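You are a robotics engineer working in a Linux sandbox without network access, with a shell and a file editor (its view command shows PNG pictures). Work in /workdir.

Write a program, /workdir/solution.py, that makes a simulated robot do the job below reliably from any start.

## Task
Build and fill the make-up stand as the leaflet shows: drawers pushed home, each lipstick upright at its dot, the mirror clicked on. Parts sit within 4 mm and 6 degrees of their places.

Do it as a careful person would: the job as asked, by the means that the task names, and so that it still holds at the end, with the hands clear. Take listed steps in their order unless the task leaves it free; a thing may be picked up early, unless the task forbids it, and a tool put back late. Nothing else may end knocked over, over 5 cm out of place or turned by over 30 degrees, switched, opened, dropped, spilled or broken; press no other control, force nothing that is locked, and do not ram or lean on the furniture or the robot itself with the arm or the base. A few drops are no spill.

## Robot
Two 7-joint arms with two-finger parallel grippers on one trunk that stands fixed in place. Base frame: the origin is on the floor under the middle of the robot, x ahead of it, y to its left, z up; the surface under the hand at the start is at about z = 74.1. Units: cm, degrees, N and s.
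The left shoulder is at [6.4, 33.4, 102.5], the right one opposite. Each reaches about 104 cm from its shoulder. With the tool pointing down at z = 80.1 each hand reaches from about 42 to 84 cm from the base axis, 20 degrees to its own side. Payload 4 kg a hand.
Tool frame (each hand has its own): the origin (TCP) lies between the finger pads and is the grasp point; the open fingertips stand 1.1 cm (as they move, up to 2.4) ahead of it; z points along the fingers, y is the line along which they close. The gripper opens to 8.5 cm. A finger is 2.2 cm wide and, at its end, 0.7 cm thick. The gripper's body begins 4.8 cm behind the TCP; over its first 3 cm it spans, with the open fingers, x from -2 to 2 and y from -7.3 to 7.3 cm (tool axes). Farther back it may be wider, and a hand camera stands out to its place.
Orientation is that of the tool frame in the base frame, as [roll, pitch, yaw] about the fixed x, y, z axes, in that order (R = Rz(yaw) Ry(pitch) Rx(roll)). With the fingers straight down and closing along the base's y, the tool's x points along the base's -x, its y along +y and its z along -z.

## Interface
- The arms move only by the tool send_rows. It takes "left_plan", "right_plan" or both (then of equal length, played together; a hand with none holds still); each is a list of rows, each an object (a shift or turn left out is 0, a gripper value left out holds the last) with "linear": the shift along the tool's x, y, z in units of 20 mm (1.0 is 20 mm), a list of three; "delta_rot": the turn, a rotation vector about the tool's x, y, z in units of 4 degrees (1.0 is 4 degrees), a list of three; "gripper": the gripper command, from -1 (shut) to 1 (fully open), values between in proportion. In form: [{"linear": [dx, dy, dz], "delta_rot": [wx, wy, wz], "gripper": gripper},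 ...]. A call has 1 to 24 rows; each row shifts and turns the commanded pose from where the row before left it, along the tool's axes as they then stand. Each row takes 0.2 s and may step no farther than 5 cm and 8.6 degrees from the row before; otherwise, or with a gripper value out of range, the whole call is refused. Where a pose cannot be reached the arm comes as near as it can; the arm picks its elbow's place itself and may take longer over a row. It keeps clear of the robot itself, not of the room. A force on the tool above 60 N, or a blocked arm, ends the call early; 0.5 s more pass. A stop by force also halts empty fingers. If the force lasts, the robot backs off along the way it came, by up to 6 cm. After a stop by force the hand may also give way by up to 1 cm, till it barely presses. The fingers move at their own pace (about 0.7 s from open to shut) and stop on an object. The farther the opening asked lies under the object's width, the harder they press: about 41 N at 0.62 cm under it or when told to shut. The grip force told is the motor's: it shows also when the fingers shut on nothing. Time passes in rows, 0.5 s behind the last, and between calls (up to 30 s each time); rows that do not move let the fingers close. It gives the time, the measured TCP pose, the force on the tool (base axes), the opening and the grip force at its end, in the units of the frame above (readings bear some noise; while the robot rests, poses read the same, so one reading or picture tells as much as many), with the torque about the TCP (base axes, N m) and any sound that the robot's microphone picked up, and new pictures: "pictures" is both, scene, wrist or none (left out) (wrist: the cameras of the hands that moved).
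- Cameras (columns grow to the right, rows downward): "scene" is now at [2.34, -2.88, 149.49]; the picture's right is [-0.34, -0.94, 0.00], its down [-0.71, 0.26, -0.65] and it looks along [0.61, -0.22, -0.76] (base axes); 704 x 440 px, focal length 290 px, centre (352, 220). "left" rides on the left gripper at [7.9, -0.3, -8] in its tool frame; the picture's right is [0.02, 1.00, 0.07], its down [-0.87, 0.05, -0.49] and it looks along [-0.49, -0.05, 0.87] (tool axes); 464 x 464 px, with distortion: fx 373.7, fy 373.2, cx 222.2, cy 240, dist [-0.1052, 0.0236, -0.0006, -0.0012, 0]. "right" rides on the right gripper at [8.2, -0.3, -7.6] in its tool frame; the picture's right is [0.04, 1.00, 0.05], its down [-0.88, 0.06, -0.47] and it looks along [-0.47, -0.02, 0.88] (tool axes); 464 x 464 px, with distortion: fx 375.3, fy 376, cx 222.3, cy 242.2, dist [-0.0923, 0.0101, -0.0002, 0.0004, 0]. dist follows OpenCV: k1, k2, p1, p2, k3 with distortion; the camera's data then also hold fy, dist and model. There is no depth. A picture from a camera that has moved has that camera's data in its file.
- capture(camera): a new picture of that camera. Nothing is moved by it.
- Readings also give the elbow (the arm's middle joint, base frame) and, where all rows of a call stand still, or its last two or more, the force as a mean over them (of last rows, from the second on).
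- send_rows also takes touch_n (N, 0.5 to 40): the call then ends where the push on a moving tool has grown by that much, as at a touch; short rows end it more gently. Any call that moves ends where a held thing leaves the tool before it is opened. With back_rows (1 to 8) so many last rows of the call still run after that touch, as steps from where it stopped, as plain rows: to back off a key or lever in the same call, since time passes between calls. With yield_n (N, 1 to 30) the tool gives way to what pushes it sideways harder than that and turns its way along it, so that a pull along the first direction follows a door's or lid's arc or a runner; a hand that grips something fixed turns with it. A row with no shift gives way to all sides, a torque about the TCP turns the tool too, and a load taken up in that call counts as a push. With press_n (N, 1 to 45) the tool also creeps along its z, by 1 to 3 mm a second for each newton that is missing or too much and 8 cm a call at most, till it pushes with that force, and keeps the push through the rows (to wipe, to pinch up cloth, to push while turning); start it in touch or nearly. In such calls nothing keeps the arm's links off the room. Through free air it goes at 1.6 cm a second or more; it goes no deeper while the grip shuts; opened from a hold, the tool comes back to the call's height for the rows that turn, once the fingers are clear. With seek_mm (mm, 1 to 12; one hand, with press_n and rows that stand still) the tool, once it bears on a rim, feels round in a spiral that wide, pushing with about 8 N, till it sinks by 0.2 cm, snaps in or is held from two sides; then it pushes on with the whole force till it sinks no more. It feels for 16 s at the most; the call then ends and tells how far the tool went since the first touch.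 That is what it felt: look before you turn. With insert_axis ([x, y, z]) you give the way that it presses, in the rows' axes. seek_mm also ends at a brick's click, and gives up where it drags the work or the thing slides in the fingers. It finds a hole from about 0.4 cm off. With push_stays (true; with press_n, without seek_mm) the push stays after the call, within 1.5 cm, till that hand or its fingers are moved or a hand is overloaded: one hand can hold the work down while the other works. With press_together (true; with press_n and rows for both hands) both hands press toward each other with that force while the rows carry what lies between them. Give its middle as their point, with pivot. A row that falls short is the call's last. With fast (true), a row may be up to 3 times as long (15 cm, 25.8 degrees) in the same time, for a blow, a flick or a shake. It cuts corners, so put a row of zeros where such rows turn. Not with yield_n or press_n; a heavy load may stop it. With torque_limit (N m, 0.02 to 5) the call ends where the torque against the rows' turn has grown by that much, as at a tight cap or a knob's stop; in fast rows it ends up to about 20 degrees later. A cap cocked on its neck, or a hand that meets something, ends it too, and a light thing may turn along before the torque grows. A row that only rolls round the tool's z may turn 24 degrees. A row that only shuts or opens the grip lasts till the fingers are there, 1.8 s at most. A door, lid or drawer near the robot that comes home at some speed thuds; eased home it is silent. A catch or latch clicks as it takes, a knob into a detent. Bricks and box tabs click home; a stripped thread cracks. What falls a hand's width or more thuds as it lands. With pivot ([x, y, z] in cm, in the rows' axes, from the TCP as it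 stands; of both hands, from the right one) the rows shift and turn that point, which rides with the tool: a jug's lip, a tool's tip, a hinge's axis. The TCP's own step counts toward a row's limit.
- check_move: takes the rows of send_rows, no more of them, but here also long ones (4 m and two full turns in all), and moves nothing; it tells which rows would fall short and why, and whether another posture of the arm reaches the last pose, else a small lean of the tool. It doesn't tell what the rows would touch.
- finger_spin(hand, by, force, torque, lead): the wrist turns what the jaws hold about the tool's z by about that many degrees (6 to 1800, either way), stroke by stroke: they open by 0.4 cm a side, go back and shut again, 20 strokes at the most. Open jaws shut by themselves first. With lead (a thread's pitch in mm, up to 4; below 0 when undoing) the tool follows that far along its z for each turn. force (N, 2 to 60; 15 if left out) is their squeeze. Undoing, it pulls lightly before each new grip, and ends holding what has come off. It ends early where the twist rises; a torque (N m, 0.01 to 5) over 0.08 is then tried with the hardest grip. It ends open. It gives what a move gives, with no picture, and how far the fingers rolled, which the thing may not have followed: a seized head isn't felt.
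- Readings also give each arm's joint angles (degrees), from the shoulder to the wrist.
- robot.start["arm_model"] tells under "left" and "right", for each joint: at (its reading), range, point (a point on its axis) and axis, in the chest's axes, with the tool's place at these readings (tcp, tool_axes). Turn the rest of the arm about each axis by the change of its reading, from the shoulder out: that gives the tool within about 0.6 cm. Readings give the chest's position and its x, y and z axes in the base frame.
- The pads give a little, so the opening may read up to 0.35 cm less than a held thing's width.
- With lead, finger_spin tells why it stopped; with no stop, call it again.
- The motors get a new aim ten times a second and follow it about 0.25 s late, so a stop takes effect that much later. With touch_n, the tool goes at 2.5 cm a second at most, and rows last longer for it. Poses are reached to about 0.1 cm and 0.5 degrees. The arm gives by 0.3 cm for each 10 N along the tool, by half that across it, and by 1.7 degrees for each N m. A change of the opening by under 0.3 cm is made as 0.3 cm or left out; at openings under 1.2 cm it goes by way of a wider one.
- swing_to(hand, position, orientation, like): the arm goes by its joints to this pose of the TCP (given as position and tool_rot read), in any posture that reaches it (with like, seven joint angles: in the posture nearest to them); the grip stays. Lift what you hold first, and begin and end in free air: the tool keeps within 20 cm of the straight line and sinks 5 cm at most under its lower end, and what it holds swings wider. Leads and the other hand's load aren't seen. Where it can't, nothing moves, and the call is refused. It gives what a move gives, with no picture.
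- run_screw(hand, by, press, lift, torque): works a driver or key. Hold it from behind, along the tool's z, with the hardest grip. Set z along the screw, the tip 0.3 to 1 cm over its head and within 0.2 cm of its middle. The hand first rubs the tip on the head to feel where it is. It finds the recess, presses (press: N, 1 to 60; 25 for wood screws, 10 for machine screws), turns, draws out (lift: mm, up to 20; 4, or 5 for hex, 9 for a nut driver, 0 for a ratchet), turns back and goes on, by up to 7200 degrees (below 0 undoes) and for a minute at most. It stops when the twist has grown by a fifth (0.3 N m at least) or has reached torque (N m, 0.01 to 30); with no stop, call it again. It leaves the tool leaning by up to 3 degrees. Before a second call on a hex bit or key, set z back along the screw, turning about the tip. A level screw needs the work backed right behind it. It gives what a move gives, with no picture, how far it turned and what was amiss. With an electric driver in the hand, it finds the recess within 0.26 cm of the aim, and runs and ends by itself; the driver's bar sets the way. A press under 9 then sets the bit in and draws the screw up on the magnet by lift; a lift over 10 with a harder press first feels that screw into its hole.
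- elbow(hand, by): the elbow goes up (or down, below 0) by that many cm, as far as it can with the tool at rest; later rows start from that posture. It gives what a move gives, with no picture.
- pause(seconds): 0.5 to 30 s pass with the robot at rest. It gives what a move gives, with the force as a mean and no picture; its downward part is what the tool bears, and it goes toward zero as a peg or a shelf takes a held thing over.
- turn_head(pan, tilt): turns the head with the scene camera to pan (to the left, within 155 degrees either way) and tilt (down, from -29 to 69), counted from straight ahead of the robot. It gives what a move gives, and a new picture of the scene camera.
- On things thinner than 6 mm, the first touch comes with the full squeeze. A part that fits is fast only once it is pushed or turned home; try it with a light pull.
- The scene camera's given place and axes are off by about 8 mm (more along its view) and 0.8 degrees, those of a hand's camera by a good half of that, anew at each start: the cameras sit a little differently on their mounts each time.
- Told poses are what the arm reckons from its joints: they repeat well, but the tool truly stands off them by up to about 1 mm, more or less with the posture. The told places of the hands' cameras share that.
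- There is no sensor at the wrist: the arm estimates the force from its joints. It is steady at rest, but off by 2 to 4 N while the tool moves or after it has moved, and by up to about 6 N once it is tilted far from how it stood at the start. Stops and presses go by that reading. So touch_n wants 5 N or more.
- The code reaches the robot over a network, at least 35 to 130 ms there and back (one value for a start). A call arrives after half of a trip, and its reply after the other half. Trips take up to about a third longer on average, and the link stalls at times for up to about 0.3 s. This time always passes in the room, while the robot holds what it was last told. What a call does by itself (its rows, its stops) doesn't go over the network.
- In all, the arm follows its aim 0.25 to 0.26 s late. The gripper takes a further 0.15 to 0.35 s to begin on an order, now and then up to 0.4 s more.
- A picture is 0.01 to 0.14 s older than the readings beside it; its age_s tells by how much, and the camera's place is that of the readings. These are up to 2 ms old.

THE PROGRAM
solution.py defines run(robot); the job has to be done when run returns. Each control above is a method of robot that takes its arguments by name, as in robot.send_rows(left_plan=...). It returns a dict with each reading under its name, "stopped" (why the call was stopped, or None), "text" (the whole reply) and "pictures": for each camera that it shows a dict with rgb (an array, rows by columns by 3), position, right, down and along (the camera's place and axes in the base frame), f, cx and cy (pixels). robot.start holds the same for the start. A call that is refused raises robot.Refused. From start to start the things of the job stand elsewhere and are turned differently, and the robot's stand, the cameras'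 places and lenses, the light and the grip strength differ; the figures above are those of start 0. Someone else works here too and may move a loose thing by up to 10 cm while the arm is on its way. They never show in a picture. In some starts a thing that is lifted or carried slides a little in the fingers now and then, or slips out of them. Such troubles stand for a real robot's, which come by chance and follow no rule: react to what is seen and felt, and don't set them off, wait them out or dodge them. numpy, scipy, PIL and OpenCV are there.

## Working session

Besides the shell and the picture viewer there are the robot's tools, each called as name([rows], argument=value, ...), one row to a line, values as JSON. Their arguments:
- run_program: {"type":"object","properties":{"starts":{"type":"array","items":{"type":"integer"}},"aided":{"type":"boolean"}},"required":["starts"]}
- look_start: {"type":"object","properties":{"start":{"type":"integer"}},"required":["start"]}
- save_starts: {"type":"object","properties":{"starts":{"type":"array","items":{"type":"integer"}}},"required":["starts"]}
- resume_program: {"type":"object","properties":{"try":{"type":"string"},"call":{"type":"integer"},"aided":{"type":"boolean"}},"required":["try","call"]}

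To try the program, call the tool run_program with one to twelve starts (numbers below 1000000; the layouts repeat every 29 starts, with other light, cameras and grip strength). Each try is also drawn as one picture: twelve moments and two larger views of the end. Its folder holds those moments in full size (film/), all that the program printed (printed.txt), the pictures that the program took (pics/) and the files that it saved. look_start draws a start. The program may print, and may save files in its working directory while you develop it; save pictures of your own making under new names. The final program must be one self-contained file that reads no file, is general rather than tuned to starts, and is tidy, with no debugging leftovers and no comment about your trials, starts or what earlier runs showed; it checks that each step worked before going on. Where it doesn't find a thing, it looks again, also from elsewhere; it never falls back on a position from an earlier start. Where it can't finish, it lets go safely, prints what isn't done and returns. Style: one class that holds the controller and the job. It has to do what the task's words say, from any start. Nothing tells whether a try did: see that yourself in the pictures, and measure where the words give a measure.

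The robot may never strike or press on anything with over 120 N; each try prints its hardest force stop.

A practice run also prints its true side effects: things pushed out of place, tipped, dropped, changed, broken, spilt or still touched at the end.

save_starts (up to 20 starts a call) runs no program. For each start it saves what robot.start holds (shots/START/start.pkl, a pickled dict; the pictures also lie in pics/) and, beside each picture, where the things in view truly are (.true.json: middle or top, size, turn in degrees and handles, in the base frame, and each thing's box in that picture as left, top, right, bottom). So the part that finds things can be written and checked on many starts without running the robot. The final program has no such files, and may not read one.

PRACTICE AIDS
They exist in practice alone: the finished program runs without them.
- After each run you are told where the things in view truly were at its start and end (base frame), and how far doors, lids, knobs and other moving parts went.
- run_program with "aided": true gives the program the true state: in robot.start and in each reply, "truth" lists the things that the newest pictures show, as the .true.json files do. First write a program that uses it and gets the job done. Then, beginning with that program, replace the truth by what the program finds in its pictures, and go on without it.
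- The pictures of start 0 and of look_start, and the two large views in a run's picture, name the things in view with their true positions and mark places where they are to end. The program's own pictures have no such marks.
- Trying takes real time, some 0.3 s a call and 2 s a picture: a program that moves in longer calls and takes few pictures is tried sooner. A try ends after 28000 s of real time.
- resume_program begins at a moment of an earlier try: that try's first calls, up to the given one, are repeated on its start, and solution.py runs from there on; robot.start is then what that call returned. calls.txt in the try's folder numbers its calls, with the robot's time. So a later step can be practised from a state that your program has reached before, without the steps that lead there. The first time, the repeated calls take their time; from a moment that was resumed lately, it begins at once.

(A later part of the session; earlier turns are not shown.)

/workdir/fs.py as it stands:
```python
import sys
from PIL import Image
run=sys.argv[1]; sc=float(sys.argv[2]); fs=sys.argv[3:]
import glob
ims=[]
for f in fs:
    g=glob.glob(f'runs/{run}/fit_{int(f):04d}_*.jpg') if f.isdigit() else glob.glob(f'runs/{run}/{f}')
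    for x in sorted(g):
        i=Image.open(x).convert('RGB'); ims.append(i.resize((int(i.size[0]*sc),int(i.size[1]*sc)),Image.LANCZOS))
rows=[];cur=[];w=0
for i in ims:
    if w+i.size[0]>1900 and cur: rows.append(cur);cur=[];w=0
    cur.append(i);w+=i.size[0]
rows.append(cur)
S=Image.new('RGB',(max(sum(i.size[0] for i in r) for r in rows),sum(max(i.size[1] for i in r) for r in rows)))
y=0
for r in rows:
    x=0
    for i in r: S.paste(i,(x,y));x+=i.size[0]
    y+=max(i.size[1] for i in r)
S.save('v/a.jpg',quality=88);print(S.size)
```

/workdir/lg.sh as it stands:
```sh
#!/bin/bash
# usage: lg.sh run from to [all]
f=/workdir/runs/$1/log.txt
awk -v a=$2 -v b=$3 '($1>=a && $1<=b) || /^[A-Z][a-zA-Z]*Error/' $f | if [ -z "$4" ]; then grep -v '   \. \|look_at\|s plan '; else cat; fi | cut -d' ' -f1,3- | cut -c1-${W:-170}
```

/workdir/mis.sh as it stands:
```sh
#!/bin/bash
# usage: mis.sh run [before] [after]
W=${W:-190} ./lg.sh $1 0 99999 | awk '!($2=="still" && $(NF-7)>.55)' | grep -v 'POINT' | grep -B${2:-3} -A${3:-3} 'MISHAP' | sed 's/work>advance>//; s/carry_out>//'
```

View /workdir/v/a.jpg

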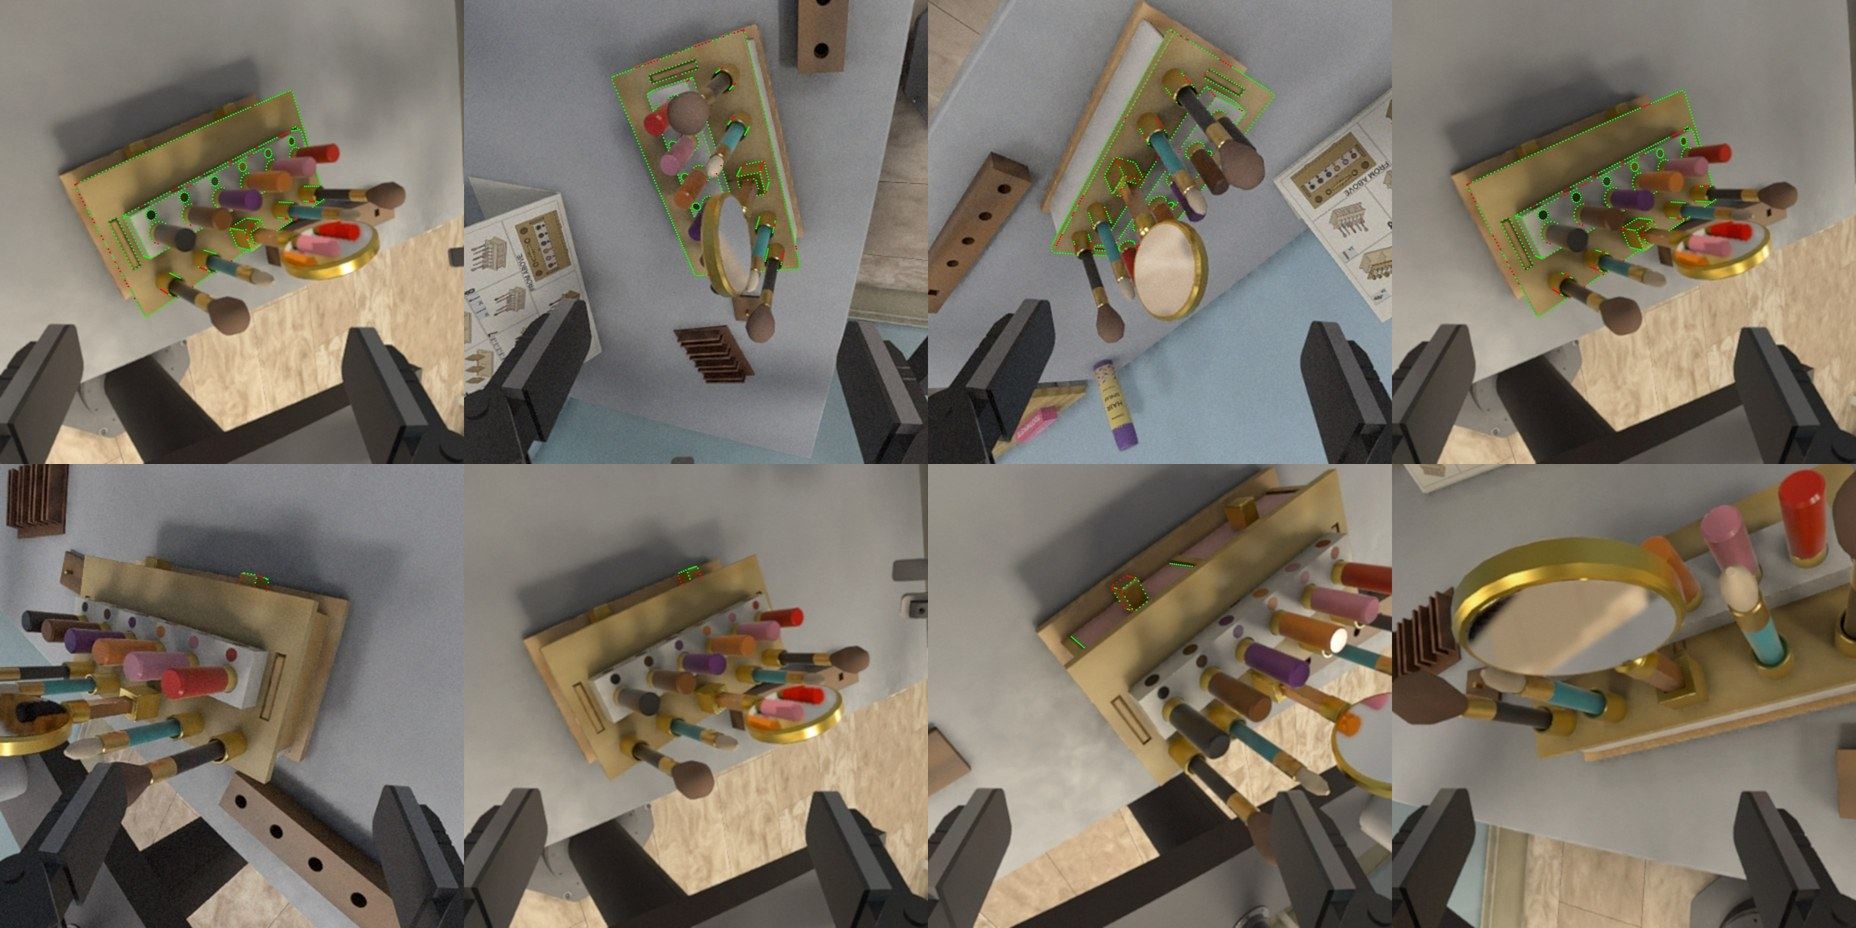

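```bash
cd /workdir && cat src/j_put.py
```

```text
    # ------------------------------------------------------------ taking and putting

    def approach(self, part, hold):
        """Brings a hand before a part and takes a close look; tells whether the part lies about as the hold supposes."""
        def poise():
            self.set_opening(hand, hold.opening)
            self.travel(hand, goal @ shift(z=-STAND_OFF), [goal, shift(z=8) @ goal])
            return [self.picture(hand)]

        def from_all_sides():
            from_aside = self.look_round(apply(before, part.shape.centre), 25 + part.shape.radius, 3)
            return poise() + from_aside

        hand, before = hold.hand, part.pose
        goal, upward = self.where(part) @ hold.turned @ hold.grip.frame, abs(self.where(part)[2, :3])
        spread = np.r_[.25, .25, .25, 2, 2, 2] if part.hand else np.r_[.2 - .16 * upward, .3 + 2 * upward]
        views = poise()
        if part.name == 'post' and not part.hand and upward[2] > .9:  # from afar, it doesn't show how it is turned
            self.best_guess(views, part, [before @ turn(Z, wrapped(angle, 90)) for angle in range(0, 90, 9)], spread)
        elif part.shape.radius > 6 and not part.sunk and not excluding([part], self.loose()):  # shifted lengthwise, it looks alike
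            guesses = [before] + [before @ pose(axis * way) for axis in np.eye(3)[upward < .1] for way in np.arange(-10.5, 11)]
            self.best_guess(views, part, guesses, spread)
            if apart(before, part.pose)[0] > .8:
                views = from_all_sides()
                self.best_guess(views, part, guesses, spread)
        elif part.sunk and support(sightings(views, [part], self.things))[1] < 15:  # a brush's head may hide its handle
            views = from_all_sides()
        if self.measure(views, [part], [spread])[0] < SURE - .1 * (self.kinds[part.name].symmetry > 2):
            part.pose = before
            raise RuntimeError(f'the {part.name} is not where it was')
        distance, angle = apart(before, part.pose)
        return distance < .8 and angle < 8

    def grasp(self, part, hold):
        """Closes a hand on the part that it has approached."""
        hand, frame, width = hold.hand, hold.grip.frame, hold.grip.width
        part.pose = part.pose @ hold.turned
        goal = self.where(part) @ frame
        lead = self.steer(hand, goal @ shift(z=-4.2), 2 * Z, (hold.opening - width) / 7)
        if self.move(hand, goal @ lead, touch_n=9) and apart(self.tool(hand), goal)[0] > .5:
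            self.move(hand, goal @ shift(z=-STAND_OFF))
            raise RuntimeError(f'the fingers met something on their way to the {part.name}')
        if width > 5:  # a lying panel offers only its edges, so the fingers feel their way down beside them
            self.set_opening(hand, width + .5)
            self.move(hand, goal @ lead @ shift(z=.6), step=.08, touch_n=5)
        for opening in (width - 1, 0) if width > 5 else (0,):
            self.set_opening(hand, opening)
            if abs(self.opening(hand) + .1 - width) > .35 or self.opening(hand) < .06:
                self.let_go(hand, hold.opening)
                raise RuntimeError(f'the fingers did not close on the {part.name}')
        sliding = difference(frame, inverse(self.where(part)) @ self.tool(hand)) * [1, 0, 1, 0, 1, 0]
        part.pose, part.hand, part.grip = inverse(nudged(frame, sliding)), hand, hold.grip

    def lift(self, part):
        """Lifts a grasped part. So that nothing comes along, it is first righted if it leans in its seat, and in a holder it
        is twisted to and fro. At full stretch the arm may be too weak for it; then it is drawn nearer until it rises."""
        hand, start, foot = part.hand, self.aims[part.hand], pose(self.where(part)[:3, 3])
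        if self.awaited(part) and apart(foot, seat_of(part.place))[0] < .7 and self.where(part)[2, 2] > .95:
            start = foot @ aligning(self.where(part)[:3, 2], Z) @ inverse(foot) @ start
            self.move(hand, start, step=.1, touch_n=15)
        twists = [foot @ shift(z=rise) @ turn(Z, 4 * np.sin(21 * rise)) @ inverse(foot) @ start
                  for rise in np.arange(0, 1.15 * part.sunk + .01, .05)]
        top, nearer = shift(z=part.sunk + 3) @ start, pose(1.5 * unit((shoulder(hand) - start[:3, 3]) * [1, 1, 0]))
        self.play({hand: twists + straight([twists[-1], top], .5)}, touch_n=40)
        part.sunk = 0.
        for _ in range(8):
            if self.tool(hand)[2, 3] < top[2, 3] - .6 and self.room(hand, nearer @ top, self.obstacles()) > .5:
                top = nearer @ top
                self.move(hand, top, step=.5, touch_n=40)
        log_drop(self, part)  #D
        self.check_held(part)

    def fetch(self, plan):
        """Gets a part into the hand that is to put it down."""
        part, hand = plan.part, plan.take.hand
        if not part.hand:
            self.grasp(part, plan.take)
            self.lift(part)
        if part.hand != plan.put.hand:
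            self.check_sag(part)
            self.travel(hand, plan.meeting.offered @ inverse(part.pose))
            self.check_held(part)
            self.measure_in_hand(self.both_views(hand, part), part)
            self.approach(part, plan.meeting)
            self.grasp(part, plan.meeting)
            self.let_go(hand, plan.take.grip.width + 1.2)
            self.check_held(part)
        self.check_sag(part)
        if hand != part.hand:
            self.park(hand)

    def check_sag(self, part):
        if part.name == 'deck':
            self.measure_in_hand([self.picture(part.hand)], part)

    def measure_in_hand(self, views, part, measure=None):
        """Measures a held part, which may have slid down between the pads, and tells whether it was made out.
        If that is in doubt, it may have swung there, or have been moved before the fingers closed."""
        measure = measure or (lambda: self.measure(views, [part], [self.in_hand_spread(part)]))
        before, gripped, pivot = part.pose, inverse(part.grip.frame), pose(part.grip.point * self.scale)
        down = unit(self.tool(part.hand)[2, :3] * [-1, 0, -1])
        slid = [pose(way * down) @ gripped for way in np.arange(0, 4.1, .8)]
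        swung = [before @ pivot @ turn(part.grip.closing, angle) @ inverse(pivot)
                 for angle in range(-84, 85, 7) if abs(angle) < 40 or part.name == 'deck']
        moved = [pose(way * np.cross(down, Y)) @ gripped for way in np.arange(-8, 8.1, .8) if abs(way) < part.shape.high[:2].max()]
        trials = [(SURE, before)]
        for guesses in (slid + swung * (part.name == 'deck'), swung + moved):
            if trials[-1][0] < SURE + .1:
                self.best_guess(views, part, [before] + guesses, self.in_hand_spread(part))
                trials.append((measure()[0], part.pose))
        share, part.pose = max(trials, key=first_of)
        return share > SURE

    def check_held(self, part):
        if self.opening(part.hand) < .06:
            raise RuntimeError(f'the {part.name} has slipped out of the fingers')

    def let_go(self, hand, opening):
        self.set_opening(hand, opening)
        for part in self.held(hand):
            part.pose, part.hand = self.where(part), None
        self.move(hand, self.aims[hand] @ shift(z=-STAND_OFF), step=1.2)

    def steer(self, hand, goal, tip, tolerance=.05):
        """Moves to a pose and takes out the arm's lag until a point on the tool is in place; returns the aim's lead."""
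        start, lead = self.aims[hand], pose()
        for _ in range(4):
            if self.move(hand, goal @ lead, step=.7, touch_n=20):
                self.move(hand, start)
                raise RuntimeError(f'the {hand} hand met something')
            miss = difference(self.tool(hand), goal)
            if norm((apply(goal, tip) - apply(self.tool(hand), tip)) * [1, 1, .5]) < tolerance and norm(miss[3:]) < 7 * tolerance:
                break
            lead = nudged(lead, .7 * miss)
        return lead

    def lower(self, part, end, depth, force=14):
        """Lowers a held part into a seat of that depth; returns how far it stops short."""
        hand, goal = part.hand, end @ inverse(part.pose)
        lead = self.steer(hand, shift(z=depth + .3) @ goal, part.pose[:3, 3])
        self.move(hand, shift(z=-.06) @ goal @ lead, step=.22, touch_n=force)
        return self.where(part)[2, 3] - end[2, 3]

    def in_hand_spread(self, part, doubt=1):
        """How far a part may have slid and turned between the pads."""
        closing = part.grip.closing
        return np.r_[.06 + .35 * doubt * (1 - closing), .6 + 3 * doubt * closing]

    def sight(self, part, doubt):
        """Measures a held part against the stand, and the mirror also against its post; tells whether it was made out."""
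        self.check_held(part)
        items, spreads, views = [part], [self.in_hand_spread(part, doubt)], self.both_views(part.hand, part, (99, 99, 3.5))
        if part.name == 'mirror':
            items, spreads = items + [part.place.host.part], spreads + [[.08, .08, .05, 1, 1, 1.5]]
        return self.measure_in_hand(views, part, lambda: self.measure_at_stand(views, items, spreads, doubt))

    def insert(self, part, put):
        """Lowers a held part into its seat in the stand. One that has swung in the fingers is righted and measured anew first."""
        def poise():
            goal = seat_of(part.place) @ put.turned @ inverse(part.pose)
            self.travel(hand, hover @ goal, [goal, goal @ shift(z=-STAND_OFF)])

        hand, depth = part.hand, self.kinds[part.name].depth * self.scale
        above = depth + HOVER + .09 * part.shape.high[:2].max()
        hover = pose(above * Z + .9 * (part.name == 'back panel') * self.base.pose[:3, 1])
        poise()
        for doubt in (1, 2, 3, 2, 1):
            before = part.pose
            if not self.sight(part, doubt):
                continue
            if apart(before, part.pose)[1] > 3.5:
                gap = self.clearance(part.shape, [self.where(part)], self.obstacles(), 1)
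                log('SWUNG', part.name, difference(before, part.pose), gap)  #D
                poise()
                if gap < .3:
                    raise RuntimeError(f'the {part.name} may have brushed the stand')
                continue
            end = seat_of(part.place) @ put.turned
            caught = self.lower(part, end, depth) > .3
            if caught:
                self.play({hand: [self.aims[hand]] * 2}, press_n=12, seek_mm=4, insert_axis=(-self.aims[hand][2, :3]).tolist())
            self.check_held(part)
            short = self.where(part)[2, 3] - end[2, 3]
            log('short', part.name, short)  #D
            if short < .3 and (depth > TAB * self.scale or not self.sight(part, 1 + caught) or self.seated(part)):
                return
            self.move(hand, shift(z=above - short) @ self.aims[hand], step=.8)
            self.aims[hand] = self.tool(hand)
        raise RuntimeError(f'the {part.name} does not go in')

    def clicked(self):
        return 'snap' in self.heard or 'click' in self.heard

    def click_on(self, mirror):
        """Presses the held mirror straight down on its pin, harder and harder, until it is heard to click."""
        hand, start, pressed = mirror.hand, self.tool(mirror.hand), np.zeros(3)
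        while not self.clicked() and self.state[hand + '_wrist_force'][2] < 45 and pressed[2] > -7:
            step = (start - self.tool(hand))[:3, 3] * [1, 1, 0] - .35 * Z
            self.move(hand, pose(step) @ self.aims[hand], step=.2)
            pressed += step
        log('press', difference(seat_of(mirror.place), self.where(mirror)), self.state[hand + '_wrist_force'], self.heard)  #D
        sunk = start[2, 3] - self.tool(hand)[2, 3]
        self.move(hand, pose((3 * (not self.clicked()) - sunk) * Z - pressed) @ self.aims[hand], step=.4)
        if not self.clicked():
            raise RuntimeError('the mirror does not click')

    def slide_in(self, drawer, put):
        """Rests the rear of a held drawer on the base and leads it into its bay, one corner after the other, and on as far
        as the hand has room."""
        hand, last, rear = drawer.hand, RELEASES[put.place], shift(y=drawer.shape.high[1])

        def tool_at(out, aside=0., yaw=0., rise=0.):
            slant = rear @ turn(Z, yaw) @ turn(X, -.8) @ inverse(rear)
            return seat_of(drawer.place) @ shift(aside, -out * self.scale, rise) @ slant @ inverse(drawer.pose)

        self.travel(hand, tool_at(DRAWN_OUT, rise=.6), [tool_at(last)])
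        for doubt, side in ((1, 1), (2, -1), (3, 1), (2, -1)):
            if not self.sight(drawer, doubt):
                continue
            self.move(hand, tool_at(ON_LEDGE, rise=.5), step=.5, touch_n=7)
            lead = self.steer(hand, tool_at(ON_LEDGE), (drawer.pose @ rear)[:3, 3], .1)
            entry = (AT_MOUTH + .8, -.3, 5), (AT_MOUTH, -.3, 5), (AT_MOUTH, .3, 5), (AT_MOUTH - .5, .3, 0), (AT_MOUTH - 1, 0, 0)
            self.move(hand, *[tool_at(out, side * aside, side * yaw) @ lead for out, aside, yaw in entry], step=.25, touch_n=15)
            with contextlib.suppress(RuntimeError):
                if self.sight(drawer, 3) and self.misplacement(drawer)[1] > (.4 - AT_MOUTH) * self.scale:
                    self.move(hand, tool_at(last) @ lead, step=.5, touch_n=10)
                    log('slid', difference(seat_of(drawer.place), self.where(drawer)))  #D
                    if self.misplacement(drawer)[1] > -RELEASES[-1] - .7:
                        return
            log('CAUGHT', difference(seat_of(drawer.place), self.where(drawer)))  #D
            self.move(hand, tool_at(ON_LEDGE) @ lead, tool_at(DRAWN_OUT, rise=.6), step=.5, touch_n=15)
        raise RuntimeError('the drawer does not go in')

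    def plan_push(self, drawer):
        """The hand and the pose of its shut fingers, in the drawer's frame, with which to push on the knob."""
        points, options = self.obstacles([drawer]), []
        ends = np.array([seat_of(drawer.place), drawer.pose @ shift(y=-1.5), drawer.pose @ shift(0, -1.5, 4)])
        for push in self.pushes:
            free = self.clearance(hand_shape(0.), ends @ push.frame, points, 1.5)
            options += [(2 * self.strain(hand, ends @ push.frame).max() + push.cost + 2.5 / free, hand, push.frame)
                        for hand in SIDES if free > .25]
        cost, hand, frame = min(options, key=first_of, default=(np.inf, None, None))
        if cost == np.inf:
            raise RuntimeError('no hand reaches the knob')
        return hand, frame

    def push_home(self, drawer):
        """Pushes on a drawer's knob with shut fingers until the drawer meets the back panel."""
        def poise(*later):
            self.set_opening(hand, 0)
            self.travel(hand, drawer.pose @ shift(0, -1.5, 4) @ frame, later)

        hand, frame = self.plan_push(drawer)
        poise(seat_of(drawer.place) @ frame)
        self.look_over(drawer, hand)
        poise()
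        if not self.move(hand, drawer.pose @ shift(y=-1.2) @ frame, touch_n=9):
            home = seat_of(drawer.place)
            self.move(hand, home @ shift(y=.12) @ frame, step=.35, touch_n=7)
            drawer.pose = home @ shift(y=min(difference(home, self.tool(hand) @ inverse(frame))[1], 0))
            self.move(hand, drawer.pose @ shift(y=-1.5) @ frame, step=.7)
        self.move(hand, shift(z=6) @ self.aims[hand])
        self.look_over(drawer, hand)
        if not self.seated(drawer):
            raise RuntimeError('the drawer is not home')

    def look_over(self, part, hand):
        """Measures a part that has been let go in the stand."""
        views = self.both_views(hand, part, (99, -5 if part.name == 'drawer' else 99, 99))
        if self.measure_at_stand(views, [part], [IN_STAND])[0] < SURE:
            raise RuntimeError(f'the {part.name} is not in its place')
        log('PLACED', part.name, self.misplacement(part))  #D

    def misplacement(self, part):
        """The step from where a part's middle belongs to where it is."""
        seat, middle = seat_of(part.place), pose(part.shape.centre)
        nearest = min(self.where(part) @ self.kinds[part.name].turns, key=lambda frame: apart(frame, seat)[1])
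        return self.spread(part, difference(seat @ middle, nearest @ middle))

    def seated(self, part):
        step, headroom = self.misplacement(part), .3 * (part.name == 'drawer')
        return norm(np.r_[step[:2], max(step[2] - headroom, 0)]) < .36 and step[2] > -.6 and norm(step[3:]) < 5
```

```bash
cd /workdir && ./mis.sh 062_start157 14 22 | cut -c1-200 | head -70; ls runs/062_start157 | grep -v state_ | head -20
```

```text
750 PLACED powder brush [-0.06 -0.05 0.07 0.29 -0.98 0]
750 CHOSEN post right [0 0 5.4] 0 0.40 3.60 right [0 0 5.4] 0 0.63 3.60 meet None cost 1.03
754 measure post 0.86 [0.01 0 0 -0.01 -0.02 -0.86]
769 measure post 0.82 [-0.09 0.01 -0.15 0.01 -0.67 -0.03] deck 0.78 [0.01 0.01 0.04 -0.01 0.02 0.19] [0.03 -0.06 -0.02 0.08 0.09 -0.05]
773 short post -0.04
777 measure post 0.78 [0.01 0.03 0.02 -0.13 0.4 -0.61] deck 0.77 [-0.02 0.02 0.01 0.01 0.03 0.03] [0.04 -0.06 -0.03 0.09 0.1 -0.04]
777 PLACED post [-0.02 0.04 -0.03 0.04 0.63 -0.77]
777 CHOSEN mirror right [0 0 6.7] -20 3.04 3.60 right [0 0 6.7] -20 1.32 3.60 meet None cost 4.37
786 measure mirror 0.70 [0 -0.01 0.01 -0.07 -0.02 0.01]
799 measure mirror 0.74 [-0.06 0.02 -0.05 0.11 0 -0.02] post 0.77 [-0.05 -0.02 -0.01 0.65 -0.38 0.32] deck 0.77 [-0.02 -0.01 0.03 0.02 0.01 -0.01] [0.01 -0.03 -0.06 0.08 0.07 -0.01]
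802 short mirror 0.09
803 press [0.09 0.1 -0.04 0.14 -0.3 0.25] [-1.9, 1.6, 6.0] snap
808 measure mirror 0.77 [-0.13 0.28 0.06 -2.31 -1.32 -0.05] deck 0.75 [-0.08 0.13 0.02 -0.22 -0.22 -0.01] [0 0 -0.04 -0.01 0.02 -0.13]
808 PLACED mirror [-0.06 0.41 0.04 -2.13 -1.3 0.24]
808 MISHAP the mirror does not sit right carry_out
846 measure deck 0.75 [0 0.04 -0.03 -0.09 0.12 0.1] [0.01 -0.01 0.11 -0.06 -0.02 -0.01] [-0.05 0 0 0.09 -0.07 0] [0.02 0 0.01 -0.01 -0.01 0.09]
846 UNSEATED powder brush [0.01 0.38 0.09 0.71 -1.83 0]
846 CHOSEN powder brush left [0 0 6] -40 5.99 3.60 left [0 0 6] -40 4.57 3.60 meet None cost 10.56
865 measure powder brush 0.79 [0.02 0 0 -0.03 -0.23 0] [0.01 0 0 -0.01 0.02 0] [0 0 0 0.01 0 0] [0 0 0 -0.01 0.01 0]
877 measure powder brush 0.94 [-0.02 0 0.07 0.02 0.01 0] deck 0.79 [0.06 0.09 -0.03 0.05 0.07 -0.1] [-0.01 0.02 0.01 0.01 -0.09 0.05]
882 short powder brush 0.05
892 measure powder brush 0.86 [-0.13 0.04 0.07 -1.33 -2.38 0] deck 0.76 [0.02 0.03 -0.01 0.03 0.07 0.02] [-0.02 -0.04 0.04 0.02 -0.14 0.02]
892 PLACED powder brush [-0.11 0.29 0 -2.59 -0.98 0]
906 measure deck 0.81 [-0.04 0.1 -0.01 0.09 0.15 0.25] [0.02 0.09 0.05 -0.1 0 0.04] [0 0 0.14 -0.07 -0.05 0.01] [0.02 0.09 0.06 -0.11 0 0.01]
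906 FINAL upri 0.15 1 upri 0.31 1 upri 0.03 0 back 0.47 1 deck 0.12 0 draw 0.17 0 draw 0.16 1 ruby 0.08 0 rose 0.07 1 coco 0.09 1 cora 0.06 1 onyx 0.06 1 plum 0.03 0 shad 0.11 0 shad 0.10 1 
calls.txt
film
film.png
fit_0055_upright.jpg
fit_0069_upright.jpg
fit_0075_upright.jpg
fit_0079_upright.jpg
fit_0083_rose.jpg
fit_0098_rose.jpg
fit_0114_upright.jpg
fit_0125_upright.jpg
fit_0138_upright.jpg
fit_0155_upright.jpg
fit_0162_upright.jpg
fit_0166_upright.jpg
fit_0173_upright.jpg
fit_0185_upright.jpg
fit_0193_upright.jpg
fit_0214_upright.jpg
fit_0218_upright.jpg
```

```bash
cd /workdir && W=200 ./lg.sh 062_start157 55 345 | grep -v POINT | cut -c1-190; python fs.py 062_start157 .5 808 906
```

```text
55 measure upright 0.85 [0.05 -0.04 0 -0.01 0.25 -0.16]
69 measure upright 0.74 [0.01 0.13 0.01 -0.07 -0.08 -0.03] base 0.92 [0.08 0.05 0 0 -0.11 -0.07] [0.04 0.04 0.08 -0.15 0 0.03]
73 short upright 0.06
75 measure upright 0.71 [-0.02 0.14 -0.02 -0.15 0.1 0.16] base 0.86 [0.09 0.02 -0.01 -0.02 -0.03 0.08] [0.01 0.05 0.1 -0.13 0.02 0.02]
79 measure upright 0.77 [0.05 0 0.13 0.04 -0.43 -0.03] base 0.89 [-0.06 -0.05 0.02 -0.02 -0.03 0] [0.03 0.1 0.08 -0.19 0.02 0.01]
79 PLACED upright [0.03 0.01 0.02 0.1 -0.05 -0.14]
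79 jobs [14, 14, 10, 24, 10, 30, 10, 30, 42, 30, 28, 28, 30, 42, 16, 16, 17, 17, 8, 12]
79 stand 755 stay 273.60 best 91.90 42.59 [74.95 -17.24 74.2 0 0 -41.2] [56.95 -17.24 74.2 0 0 63.8]
79 ASIDE rose lipstick [66 -46 74.2 0 0 60]
83 measure rose lipstick 0.79 [0.04 0.13 0.01 -0.04 0.1 0]
98 measure rose lipstick 0.81 [-0.01 0 0.01 -0.02 0.12 0] [0.04 0.03 0 -0.05 0.06 0]
105 DRAG right -20 3 24
114 measure upright 0.69 [0.01 0.01 -0.01 -0.05 -0.07 -0.16]
125 measure upright 0.76 [0 -0.07 -0.06 0.36 0.14 -0.1] base 0.84 [0.03 0.28 -0.01 -0.02 -0.05 -1.07] [0.03 0.04 0.03 -0.12 -0.05 0.07]
127 CHOSEN upright right [0 2 6.2] -40 12.23 3.20 right [0 2 6.2] -40 4.86 3.20 meet None cost 17.09
136 ELBOW right [66 66 36 47 1 47 -57] [54 64 0 46 41 52 -75]
138 measure upright 0.85 [0.2 0.14 0.01 -0.07 0.09 1.07]
148 ELBOW right [-24 55 -40 81 -4 29 64] [-3 48 0 82 -56 42 100]
155 measure upright 0.69 [0 0.07 0.17 0.03 -0.09 0.1] base 0.70 [0.08 -0.01 0.14 -0.04 -0.14 0.17] [0.09 0.08 0.05 -0.11 0.08 -0.07]
160 short upright 0.14
162 measure upright 0.76 [-0.03 0.18 -0.02 0.15 0.35 -0.24] base 0.70 [-0.04 -0.01 -0.07 0.03 -0.06 -0.13] [0 0.04 0.06 -0.16 -0.09 -0.07]
166 measure upright 0.82 [0.03 -0.05 0.28 -0.4 -0.11 0.09] base 0.74 [0.03 0 0.07 -0.02 -0.05 0.04] [0.04 0.06 0.06 -0.15 -0.03 -0.07]
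166 PLACED upright [0.03 0 -0.01 0.07 -0.11 0.2]
166 DRAG right -10 22 22
173 measure upright 0.72 [0.02 -0.03 -0.02 -0.07 -0.2 -0.13]
185 measure upright 0.84 [0.02 0.02 -0.17 0.13 0.21 -0.28] base 0.62 [-0.02 0.03 0.06 -0.02 -0.03 -1.1] [-0.02 0.03 -0.04 -0.04 -0.05 -0.02]
187 CHOSEN upright left [0 0 5.2] -20 1.70 3.20 left [0 0 5.2] -20 1.29 3.20 meet None cost 2.99
191 ELBOW left [28 44 35 84 -34 41 18] [8 41 0 83 5 36 -11]
193 measure upright 0.71 [0.21 0.15 0.02 -0.04 0.14 1.9]
204 ELBOW left [74 72 86 90 -55 17 -1] [35 44 0 88 98 51 -111]
214 measure upright 0.71 [0 0.03 0.02 0.14 -0.02 0.03] base 0.80 [-0.04 0.05 -0.01 -0.01 -0.01 0.05] [0.02 -0.01 0 0.01 0.02 0.01]
216 short upright 0.03
218 measure upright 0.70 [0 0.02 -0.02 0.19 0.04 -0.02] base 0.78 [0 0.01 -0.01 -0.03 -0.01 0.12] [0.01 -0.01 0.01 0.03 0.02 0.03]
222 measure upright 0.72 [-0.02 -0.09 -0.01 -0.12 0.04 -0.06] base 0.74 [-0.04 -0.02 -0.06 0.02 0.02 0.04] [-0.03 -0.01 -0.03 0.07 0 -0.02]
222 PLACED upright [-0.02 0.02 -0.01 -0.04 0.19 -0.13]
222 CHOSEN back panel left [-5 0 5.5] 0 1.67 3.00 left [-5 0 5.5] 0 2.63 3.00 meet None cost 4.30
227 measure back panel 0.82 [0.01 0 0 0.04 0.05 -0.01]
239 measure back panel 0.76 [0.03 0 0.01 0.02 0.15 0.01] base 0.71 [0.05 0.04 0.01 0 -0.06 -0.15] [-0.04 0.02 0.05 0.03 0.01 0.13]
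244 short back panel 0.05
246 measure back panel 0.91 [0.12 0.01 -0.22 -0.12 -1.24 -0.14] base 0.65 [0.01 -0.01 -0.05 0.07 -0.09 -0.07] [-0.02 0 0.01 0.07 0 0.12]
250 measure back panel 0.80 [-0.01 -0.12 0.14 -0.62 0.1 0.05] base 0.72 [-0.01 -0.02 0.05 0.02 0.05 0.01] [-0.05 0.02 0 0.07 0.01 0.15]
250 PLACED back panel [0.15 -0.02 -0.45 -0.73 0.28 0.11]
250 CHOSEN deck right [0 -0.3 2.7] 20 10.49 4.80 right [0 -0.3 2.7] 20 9.71 4.80 meet None cost 20.20
255 measure deck 0.82 [0 0 0 0.01 0.01 0]
261 measure deck 0.69 [0 0 0 0 0 0]
266 ELBOW right [21 59 41 47 -31 80 -51] [8 56 0 45 4 77 -67]
274 measure deck 0.74 [0 -0.01 -0.04 -0.25 -0.01 0.05] base 0.60 [0.03 -0.13 0.06 0.13 -0.02 -0.62] [-0.1 -0.02 0.03 0.08 0.01 0.1]
278 short deck -0.01
280 measure deck 0.76 [-0.01 0 -0.02 -0.04 0.08 0.04] base 0.78 [-0.02 0.21 0.01 0 0 0.67] [-0.08 0.02 0.03 0.09 -0.04 0.05]
284 measure deck 0.79 [-0.13 -0.01 -0.09 -0.13 0.26 -0.13] base 0.78 [0.07 0.04 0.01 0 -0.01 0.01] [-0.06 0.01 -0.01 0.13 -0.02 0.1]
284 PLACED deck [0.08 -0.04 -0.07 -0.11 -0.03 -0.09]
292 measure deck 0.81 [-0.03 -0.02 0.07 0.02 0.01 0.07] [0.02 0.06 0 0.11 -0.02 0.07]
292 DOTS ['ruby', 'rose', 'cora', 'plum', 'coco', 'onyx'] [1.68 1.87 1.62 0.79 2.4 0.31] [7.71 4.58 5.37 4.83 4.68 7.73]
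292 CHOSEN drawer right [-2.4 -5.8 4] 0 5.12 2.80 right [-2.4 -5.8 4] 0 6.37 2.80 meet None cost 11.49
299 measure drawer 0.84 [0 0 0 0.02 -0.05 0]
306 ELBOW right [13 59 34 58 -31 70 -100] [0 57 0 57 0 65 -117]
312 measure drawer 0.84 [0.04 -0.01 -0.1 -0.13 0.1 0.04] deck 0.85 [0.02 -0.03 -0.06 0.08 0.06 -0.12] [-0.01 0.01 0 0.08 -0.17 0.09]
320 ELBOW left [66 41 24 86 -16 20 -142] [52 39 0 86 29 21 -178]
322 measure drawer 0.87 [0.03 -0.01 -0.06 -0.03 0.07 0.04] deck 0.72 [-0.02 0.06 -0.01 -0.05 0.13 0.07] [0.02 0.02 -0.05 0.15 0.04 0.15]
323 slid [0.11 -4.88 0.14 -0.65 -0.59 0.15]
340 measure drawer 0.91 [-0.1 0.07 -0.2 0.59 0.55 -0.3] deck 0.83 [-0.1 -0.01 0.01 0 0.02 0.16] [0.03 -0.03 -0.03 0.05 0.03 0.02]
340 PLACED drawer [0.1 -4.79 -0.07 -0.07 -0.07 -0.31]
(1856, 928)
```

View /workdir/v/a.jpg

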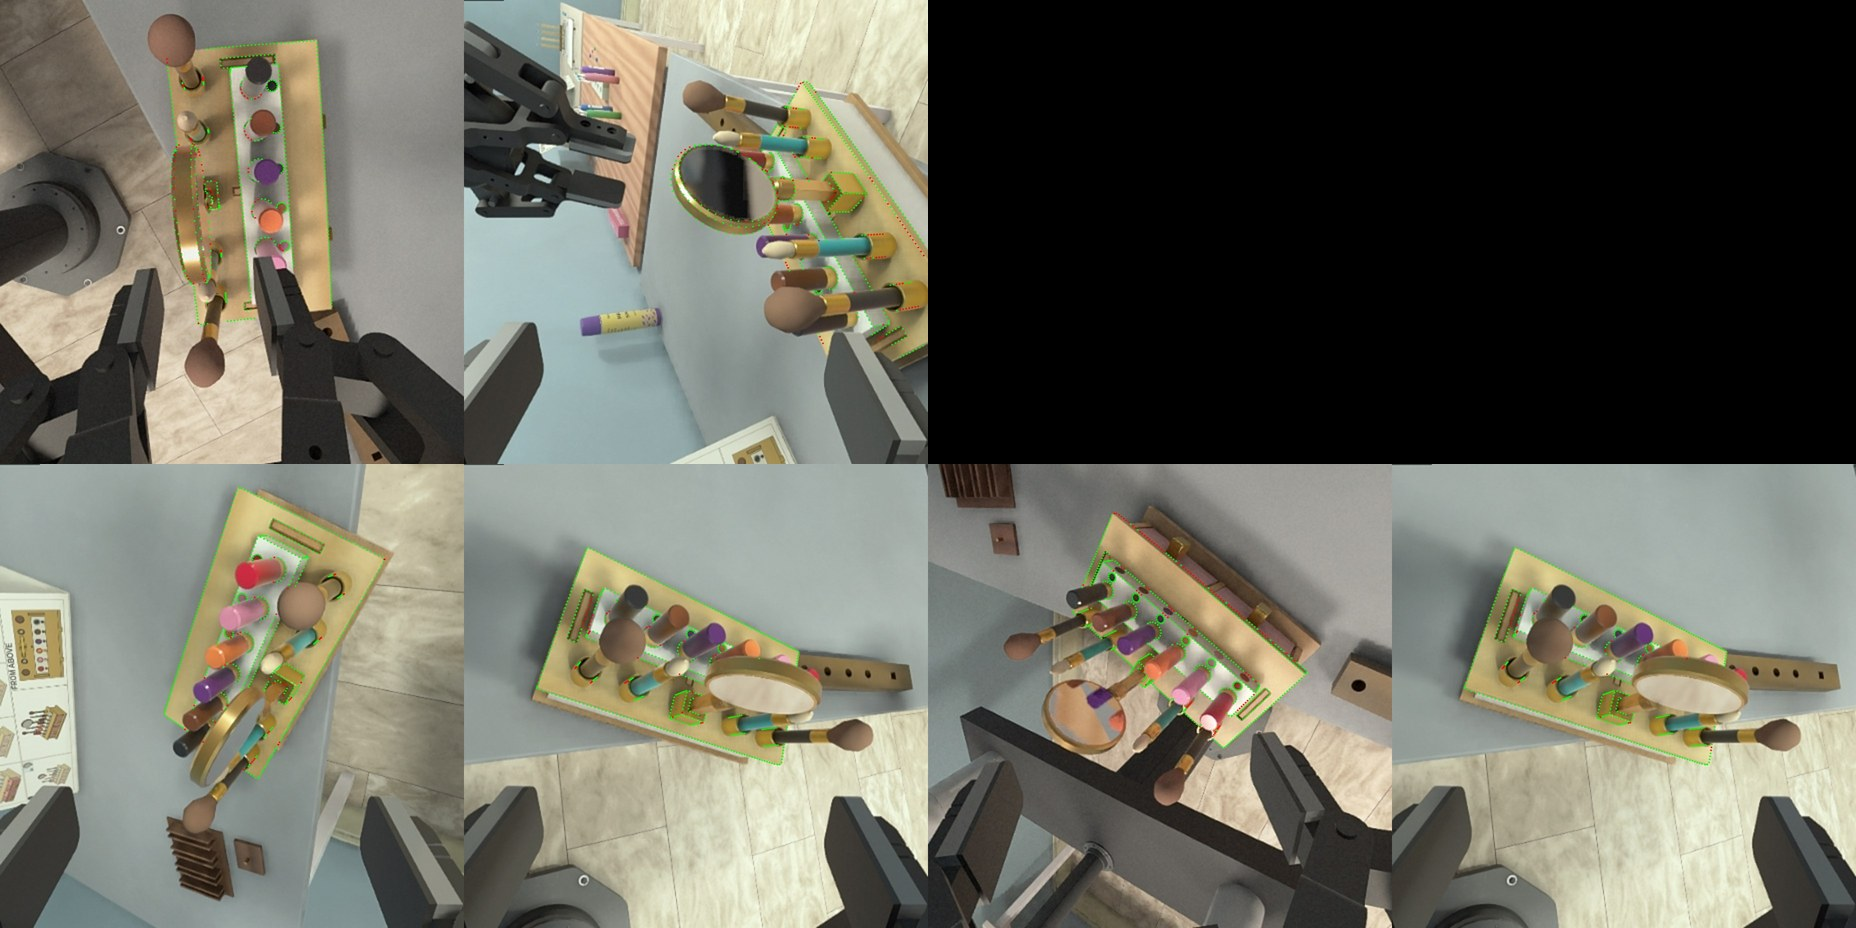

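```bash
cd /workdir && ls runs/062_start157 | grep -v 'state_\|fit_'; ls runs/062_start157/film | tail -5; ls runs/062_start157/pics | tail -3; grep -h "PLACED back" runs/06[0-2]*/log.txt | cut -d' ' -f4- ; grep -n "GROOVE\|^TAB\|STOREY" src/c_parts.py
```

```text
calls.txt
film
film.png
fits
fits.pkl
log.txt
pics
printed.txt
solution.py
tape.pkl
world.pkl
07_768s.png
08_899s.png
09_1052s.png
10_1294s.png
11_1503s.png
965_right.png
966_left.json
966_left.png
back panel [-0.04 0.01 -0.03 -0.12 0.06 -0.08]
back panel [-0.09 0.03 -0.08 0.28 -0.12 0.03]
back panel [-0.05 -0.02 0.02 0.31 0.11 -0.01]
back panel [0.08 -0.12 0 -1.46 -0.23 0.13]
back panel [-0.02 0.06 -0.06 1.32 0 0.24]
back panel [0.06 0 -0.03 0.58 0.11 0.06]
back panel [0.06 0.02 0.01 0.1 0.14 -0.11]
back panel [-0.04 -0.02 -0.05 -0.44 -0.04 -0.06]
back panel [-0.02 0.04 -0.08 -0.23 -0.15 0.19]
back panel [-0.03 -0.05 -0.03 0.18 0.17 -0.19]
back panel [-0.02 -0.04 -0.05 -0.22 0 0.19]
back panel [-0.01 0.29 -0.09 -5.54 -0.01 0.01]
back panel [-0.02 -0.06 -0.09 -0.53 0.05 -0.14]
back panel [0.02 0.01 -0.03 -0.14 -0.03 0.09]
back panel [-0.01 -0.07 -0.06 -0.42 0.13 -0.13]
back panel [-0.02 -0.01 0.01 0.48 0.02 0.08]
back panel [0.04 -0.03 -0.06 -0.97 -0.24 -0.12]
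back panel [-0.02 -0.05 -0.06 -0.19 0.09 -0.13]
back panel [-0.08 0.01 -0.03 0.29 0.06 0.23]
back panel [0.01 0.02 -0.06 0.15 -0.03 -0.05]
back panel [0.04 -0.07 -0.04 -0.08 0.08 0.05]
back panel [-0.01 0.07 -0.09 0.82 -0.05 -0.14]
back panel [-0.05 0.04 -0.05 0.9 -0.22 0.1]
back panel [0.15 -0.02 -0.45 -0.73 0.28 0.11]
back panel [-0.03 0.02 -0.09 0.39 0 0.1]
17:SLOT_Y, GROOVE_Y, DRAWER_Y, HOLE_Y, DOT_Y, CUP_Y = .1, 6.55, .2, .1, -1.68, 5.2
18:BASE_TOP, TAB, STOREY, DECK_TOP, HOLE_FLOOR, HOLDER_TOP, CUP_TOP, POST_TOP, PIN = 1.4, .8, 5.8, .9, 1.3, 2.9, 3.7, 7., 1.25
23:    return items + rim(0, GROOVE_Y, BASE_TOP, 12.05, .335) + sum((rim(x, SLOT_Y, BASE_TOP, .44, 2.55) for x in SLOTS), [])
27:    items = [item for item in box(.4, 6, (TAB, TAB + STOREY), 'wood') if item[0] == 'solid' or abs(item[1][1]) > 2.5]
29:                    if item[0] == 'solid' or not TAB < item[1][2] < TAB + STOREY]
111:               + low_grips(STOREY, Z, [0], [-4.2, 4.2], [TAB + STOREY / 2], .4))
```

```bash
cd /workdir && cat src/c_parts.py | head -120
```

```text
# ---------------------------------------------------------------- the parts
# Each part's frame lies at the middle of its foot, as the part sits in the stand: x along the stand, y to its rear.
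# The sizes are nominal; the kit's true scale is measured in the pictures.

SLOTS = (-11.8, 0., 11.8)
HOLES = (-9., -5.4, -1.8, 1.8, 5.4, 9.)
CUPS = {'powder brush': (-10., 10.), 'shadow brush': (-5.6, 5.6)}
BAYS = (-5.9, 5.9)
FOOTPRINT = np.array([(-13.2, 13.2), (-7.5, 7.5)])
FORECOURT = np.array([(-11.3, 11.3), (-21.6, -7.5)])  # where the drawers are led in
ROUND = 24  # the number of ways round in which a round part is tried
DEEP_GRIP = 2.7  # how low an upright is held to slide the base by it
PANELS = ('upright', 'back panel')
SHADES = ('ruby', 'rose', 'coral', 'plum', 'cocoa', 'onyx')
SLOT_Y, GROOVE_Y, DRAWER_Y, HOLE_Y, DOT_Y, CUP_Y = .1, 6.55, .2, .1, -1.68, 5.2
BASE_TOP, TAB, STOREY, DECK_TOP, HOLE_FLOOR, HOLDER_TOP, CUP_TOP, POST_TOP, PIN = 1.4, .8, 5.8, .9, 1.3, 2.9, 3.7, 7., 1.25


def base_items():
    items = box(13.2, 7.5, (.22, BASE_TOP), 'wood') + box(12.4, 6.7, (0, .22), '', False)
    return items + rim(0, GROOVE_Y, BASE_TOP, 12.05, .335) + sum((rim(x, SLOT_Y, BASE_TOP, .44, 2.55) for x in SLOTS), [])


def upright_items():
    items = [item for item in box(.4, 6, (TAB, TAB + STOREY), 'wood') if item[0] == 'solid' or abs(item[1][1]) > 2.5]
    return items + [item for item in box(.38, 2.48, (.05, 7.3), 'wood')
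                    if item[0] == 'solid' or not TAB < item[1][2] < TAB + STOREY]


def deck_items():
    items = box(13.2, (-6.6, 7.4), (0, DECK_TOP), 'wood') + box(10.8, (-2.4, 1.8), (DECK_TOP, HOLDER_TOP), 'white')
    items += box(1.18, (CUP_Y - 1.18, CUP_Y + 1.18), (DECK_TOP, CUP_TOP), 'brass') + rim(0, CUP_Y, CUP_TOP, .64, .64)
    for x in SLOTS[::2]:
        items += rim(x, 0, DECK_TOP, .44, 2.55)
    for x in HOLES:
        items += ring((x, HOLE_Y, HOLDER_TOP), 1.) + ring((x, DOT_Y, HOLDER_TOP), .47)
    for x in sum(CUPS.values(), ()):
        items += rod(x, CUP_Y, (DECK_TOP, CUP_TOP), .9, 'brass')
    return items


def drawer_items():
    items = [item for item in box(5.35, 6, (0, 5.45), 'pink') if item[0] == 'edge'] + rim(0, 0, 5.45, 4.96, 5.61)
    for side in (-1, 1):
        items += box((4.96 * side, 5.35 * side), 6, (0, 5.45), 'pink', False)
        items += box(5.35, (5.61 * side, 6 * side), (0, 5.45), 'pink', False)
    return items + box(5.35, 6, (0, .4), 'pink', False) + box(.75, (-7.95, -6), (2.05, 4.1), 'brass')


def lipstick_items(shade):
    items = rod(0, 0, (0, 2.55), .94, 'brass') + rod(0, 0, (2.55, 7.1), .94, shade)
    return items + ring(.05 * Z, .92) + ring(2.55 * Z, .94) + ring(7.08 * Z, .92)


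def brush_items(handle, head, heights, radii):
    items = rod(0, 0, (0, 7.5), .6, handle) + rod(0, 0, (7.5, 9.5), .6, 'brass') + ring(.05 * Z, .58) + ring(7.5 * Z, .6)
    for low, high, radius in zip(heights, heights[1:], radii):
        items += rod(0, 0, (low, high), radius, head, False)
    return items


def mirror_items():
    disc = shift(z=5.65) @ turn(X, 90)
    items = [('solid', disc, np.array([4, 4, .42]), True, 'brass'), ('solid', disc, np.array([3.7, 3.7, .6]), True, '')]
    for radius, y in ((4, -.42), (4, .42), (3.7, -.6), (3.7, .6)):
        items += ring((0, y, 5.65), radius, (X, Z))
    return items + rod(0, 0, (0, 1.7), .86, 'brass') + ring(.05 * Z, .84)


def leaflet_items():
    """The board, with the wooden patches of its two boldest drawings."""
    patches = ((6.1, 18.4), (1.7, 3.5)), ((6.1, 18.4), (5.4, 7.7)), ((-5, -1), (2.4, 4))
    return box(20.9, (0, .2), (0, 29.7), '') + sum((box(xs, (-.06, 0), zs, 'wood', False) for xs, zs in patches), [])


def grips(width, closing, xs, ys, zs, cost=0., leans=range(-60, 61, 10), reach=1.):
    """Ways to hold a part: the fingers close along an axis, lean about it and reach so far past one of the points."""
    return [Record(width=width, closing=closing, point=np.array(point, float), lean=lean, flip=flip, reach=reach,
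                   cost=cost + .6 * norm(np.abs(point) - np.abs([xs[0], ys[0], zs[0]])),
                   axes=aligning(Y, closing) @ turn(Y, lean) @ FINGERS_DOWN @ turn(Z, flip))
            for point in itertools.product(xs, ys, zs) for flip in (0, 180) for lean in leans]


def low_grips(width, closing, xs, ys, zs, height, downs=(-90, 90)):
    """Grips for a fallen part, whose points lie at that height above the table; at the leans in downs the tool points down."""
    return [grip for down in downs for tilt in (0, -15, 15, -30, 30) for slope in [np.radians(abs(tilt))]
            for grip in grips(width, closing, xs, ys, zs, 8 + .15 * abs(tilt) / height, [down + tilt],
                              (.95 * height - .14 - 1.1 * np.sin(slope)) / np.cos(slope))]


def tipped(axis, *angles):
    return [turn(axis, angle) for angle in angles]


PUSHES = grips(0, X, [0], [-13], [3.5], leans=range(-30, 61, 15)) + grips(0, Y, [0], [-13], [3], 2, range(-45, 46, 15))


def all_kinds():
    """Each kind of thing: how many ways round it looks the same, its grips, the depth of its seat, the ways in which it
    may fall, and how high it stands at first and how deep in its holder."""
    def kind(items, symmetry, holds=(), depth=0., falls=tipped(X, 25, 50, 72, 90, 108), stance=pose(), sunk=0.):
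        return Record(shape=shape(items), symmetry=symmetry, stance=stance, sunk=sunk, depth=depth, falls=falls,
                      turns=np.array([turn(Z, 360 * i / symmetry) for i in range(symmetry)]),
                      grips=[grip for grip in holds if symmetry == 1 or grip.closing[2] or not grip.flip])

    raised, cup, leaning = shift(z=.38), CUP_TOP - DECK_TOP, (0, 18, 36, 54, 72, 90)
    upright = (grips(.8, X, [0], [0, -2, 2, -4.6, 4.6], [5.2, 6.2]) + grips(.8, X, [0], [0], [6.95], 4)
               + grips(.8, X, [0], [0], [DEEP_GRIP], 8) + grips(.8, X, [0], [0], [7.7], 30)
               + low_grips(STOREY, Z, [0], [-4.2, 4.2], [TAB + STOREY / 2], .4))
    panel = grips(.6, Y, [-2.5, 2.5, -5, 5, -8, 8], [0], [4.4, 5.5]) + low_grips(6.47, Z, [0, -4, 4, -8, 8], [0], [3.27], .3, [0])
    deck = (grips(4.2, Y, [0], [-.3], [2.3]) + grips(4.2, Y, [0], [-.3], [2.7], 4) + grips(4.2, Y, [-2.8, 2.8], [-.3], [2.3, 2.7], 28)
            + grips(4.2, Y, [-7, 7], [-.3], [2.3, 2.7], 46) + grips(2.36, X, [0], [CUP_Y], [2.7, 3.1], 40, range(-65, 66, 5)))
    drawer = (grips(.39, Y, [-2.4, 2.4], [-5.8], [4]) + grips(.39, Y, [0], [5.8], [4], 3)
              + grips(.39, X, [-5.15, 5.15], [-3.5], [4], 9) + grips(1.5, X, [0], [-7.4, -7.9], [3.1], 6, range(-30, 211, 15))
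              + grips(2.05, Z, [0], [-7.4], [3.08], 9, range(-90, 91, 30)))
    brush = grips(1.2, Y, [0], [0], [7, 6, 8, 4.5]) + low_grips(1.2, Y, [0], [0], [7, 3.5], .6)
    post = grips(1.2, Y, [0], [0], [5.4]) + low_grips(1.2, Y, [0], [0], [5.4, 2], .6)
    mirror = grips(1.2, Y, [0], [0], [6.7]) + low_grips(1.72, X, [0], [0], [.2], .86)
```

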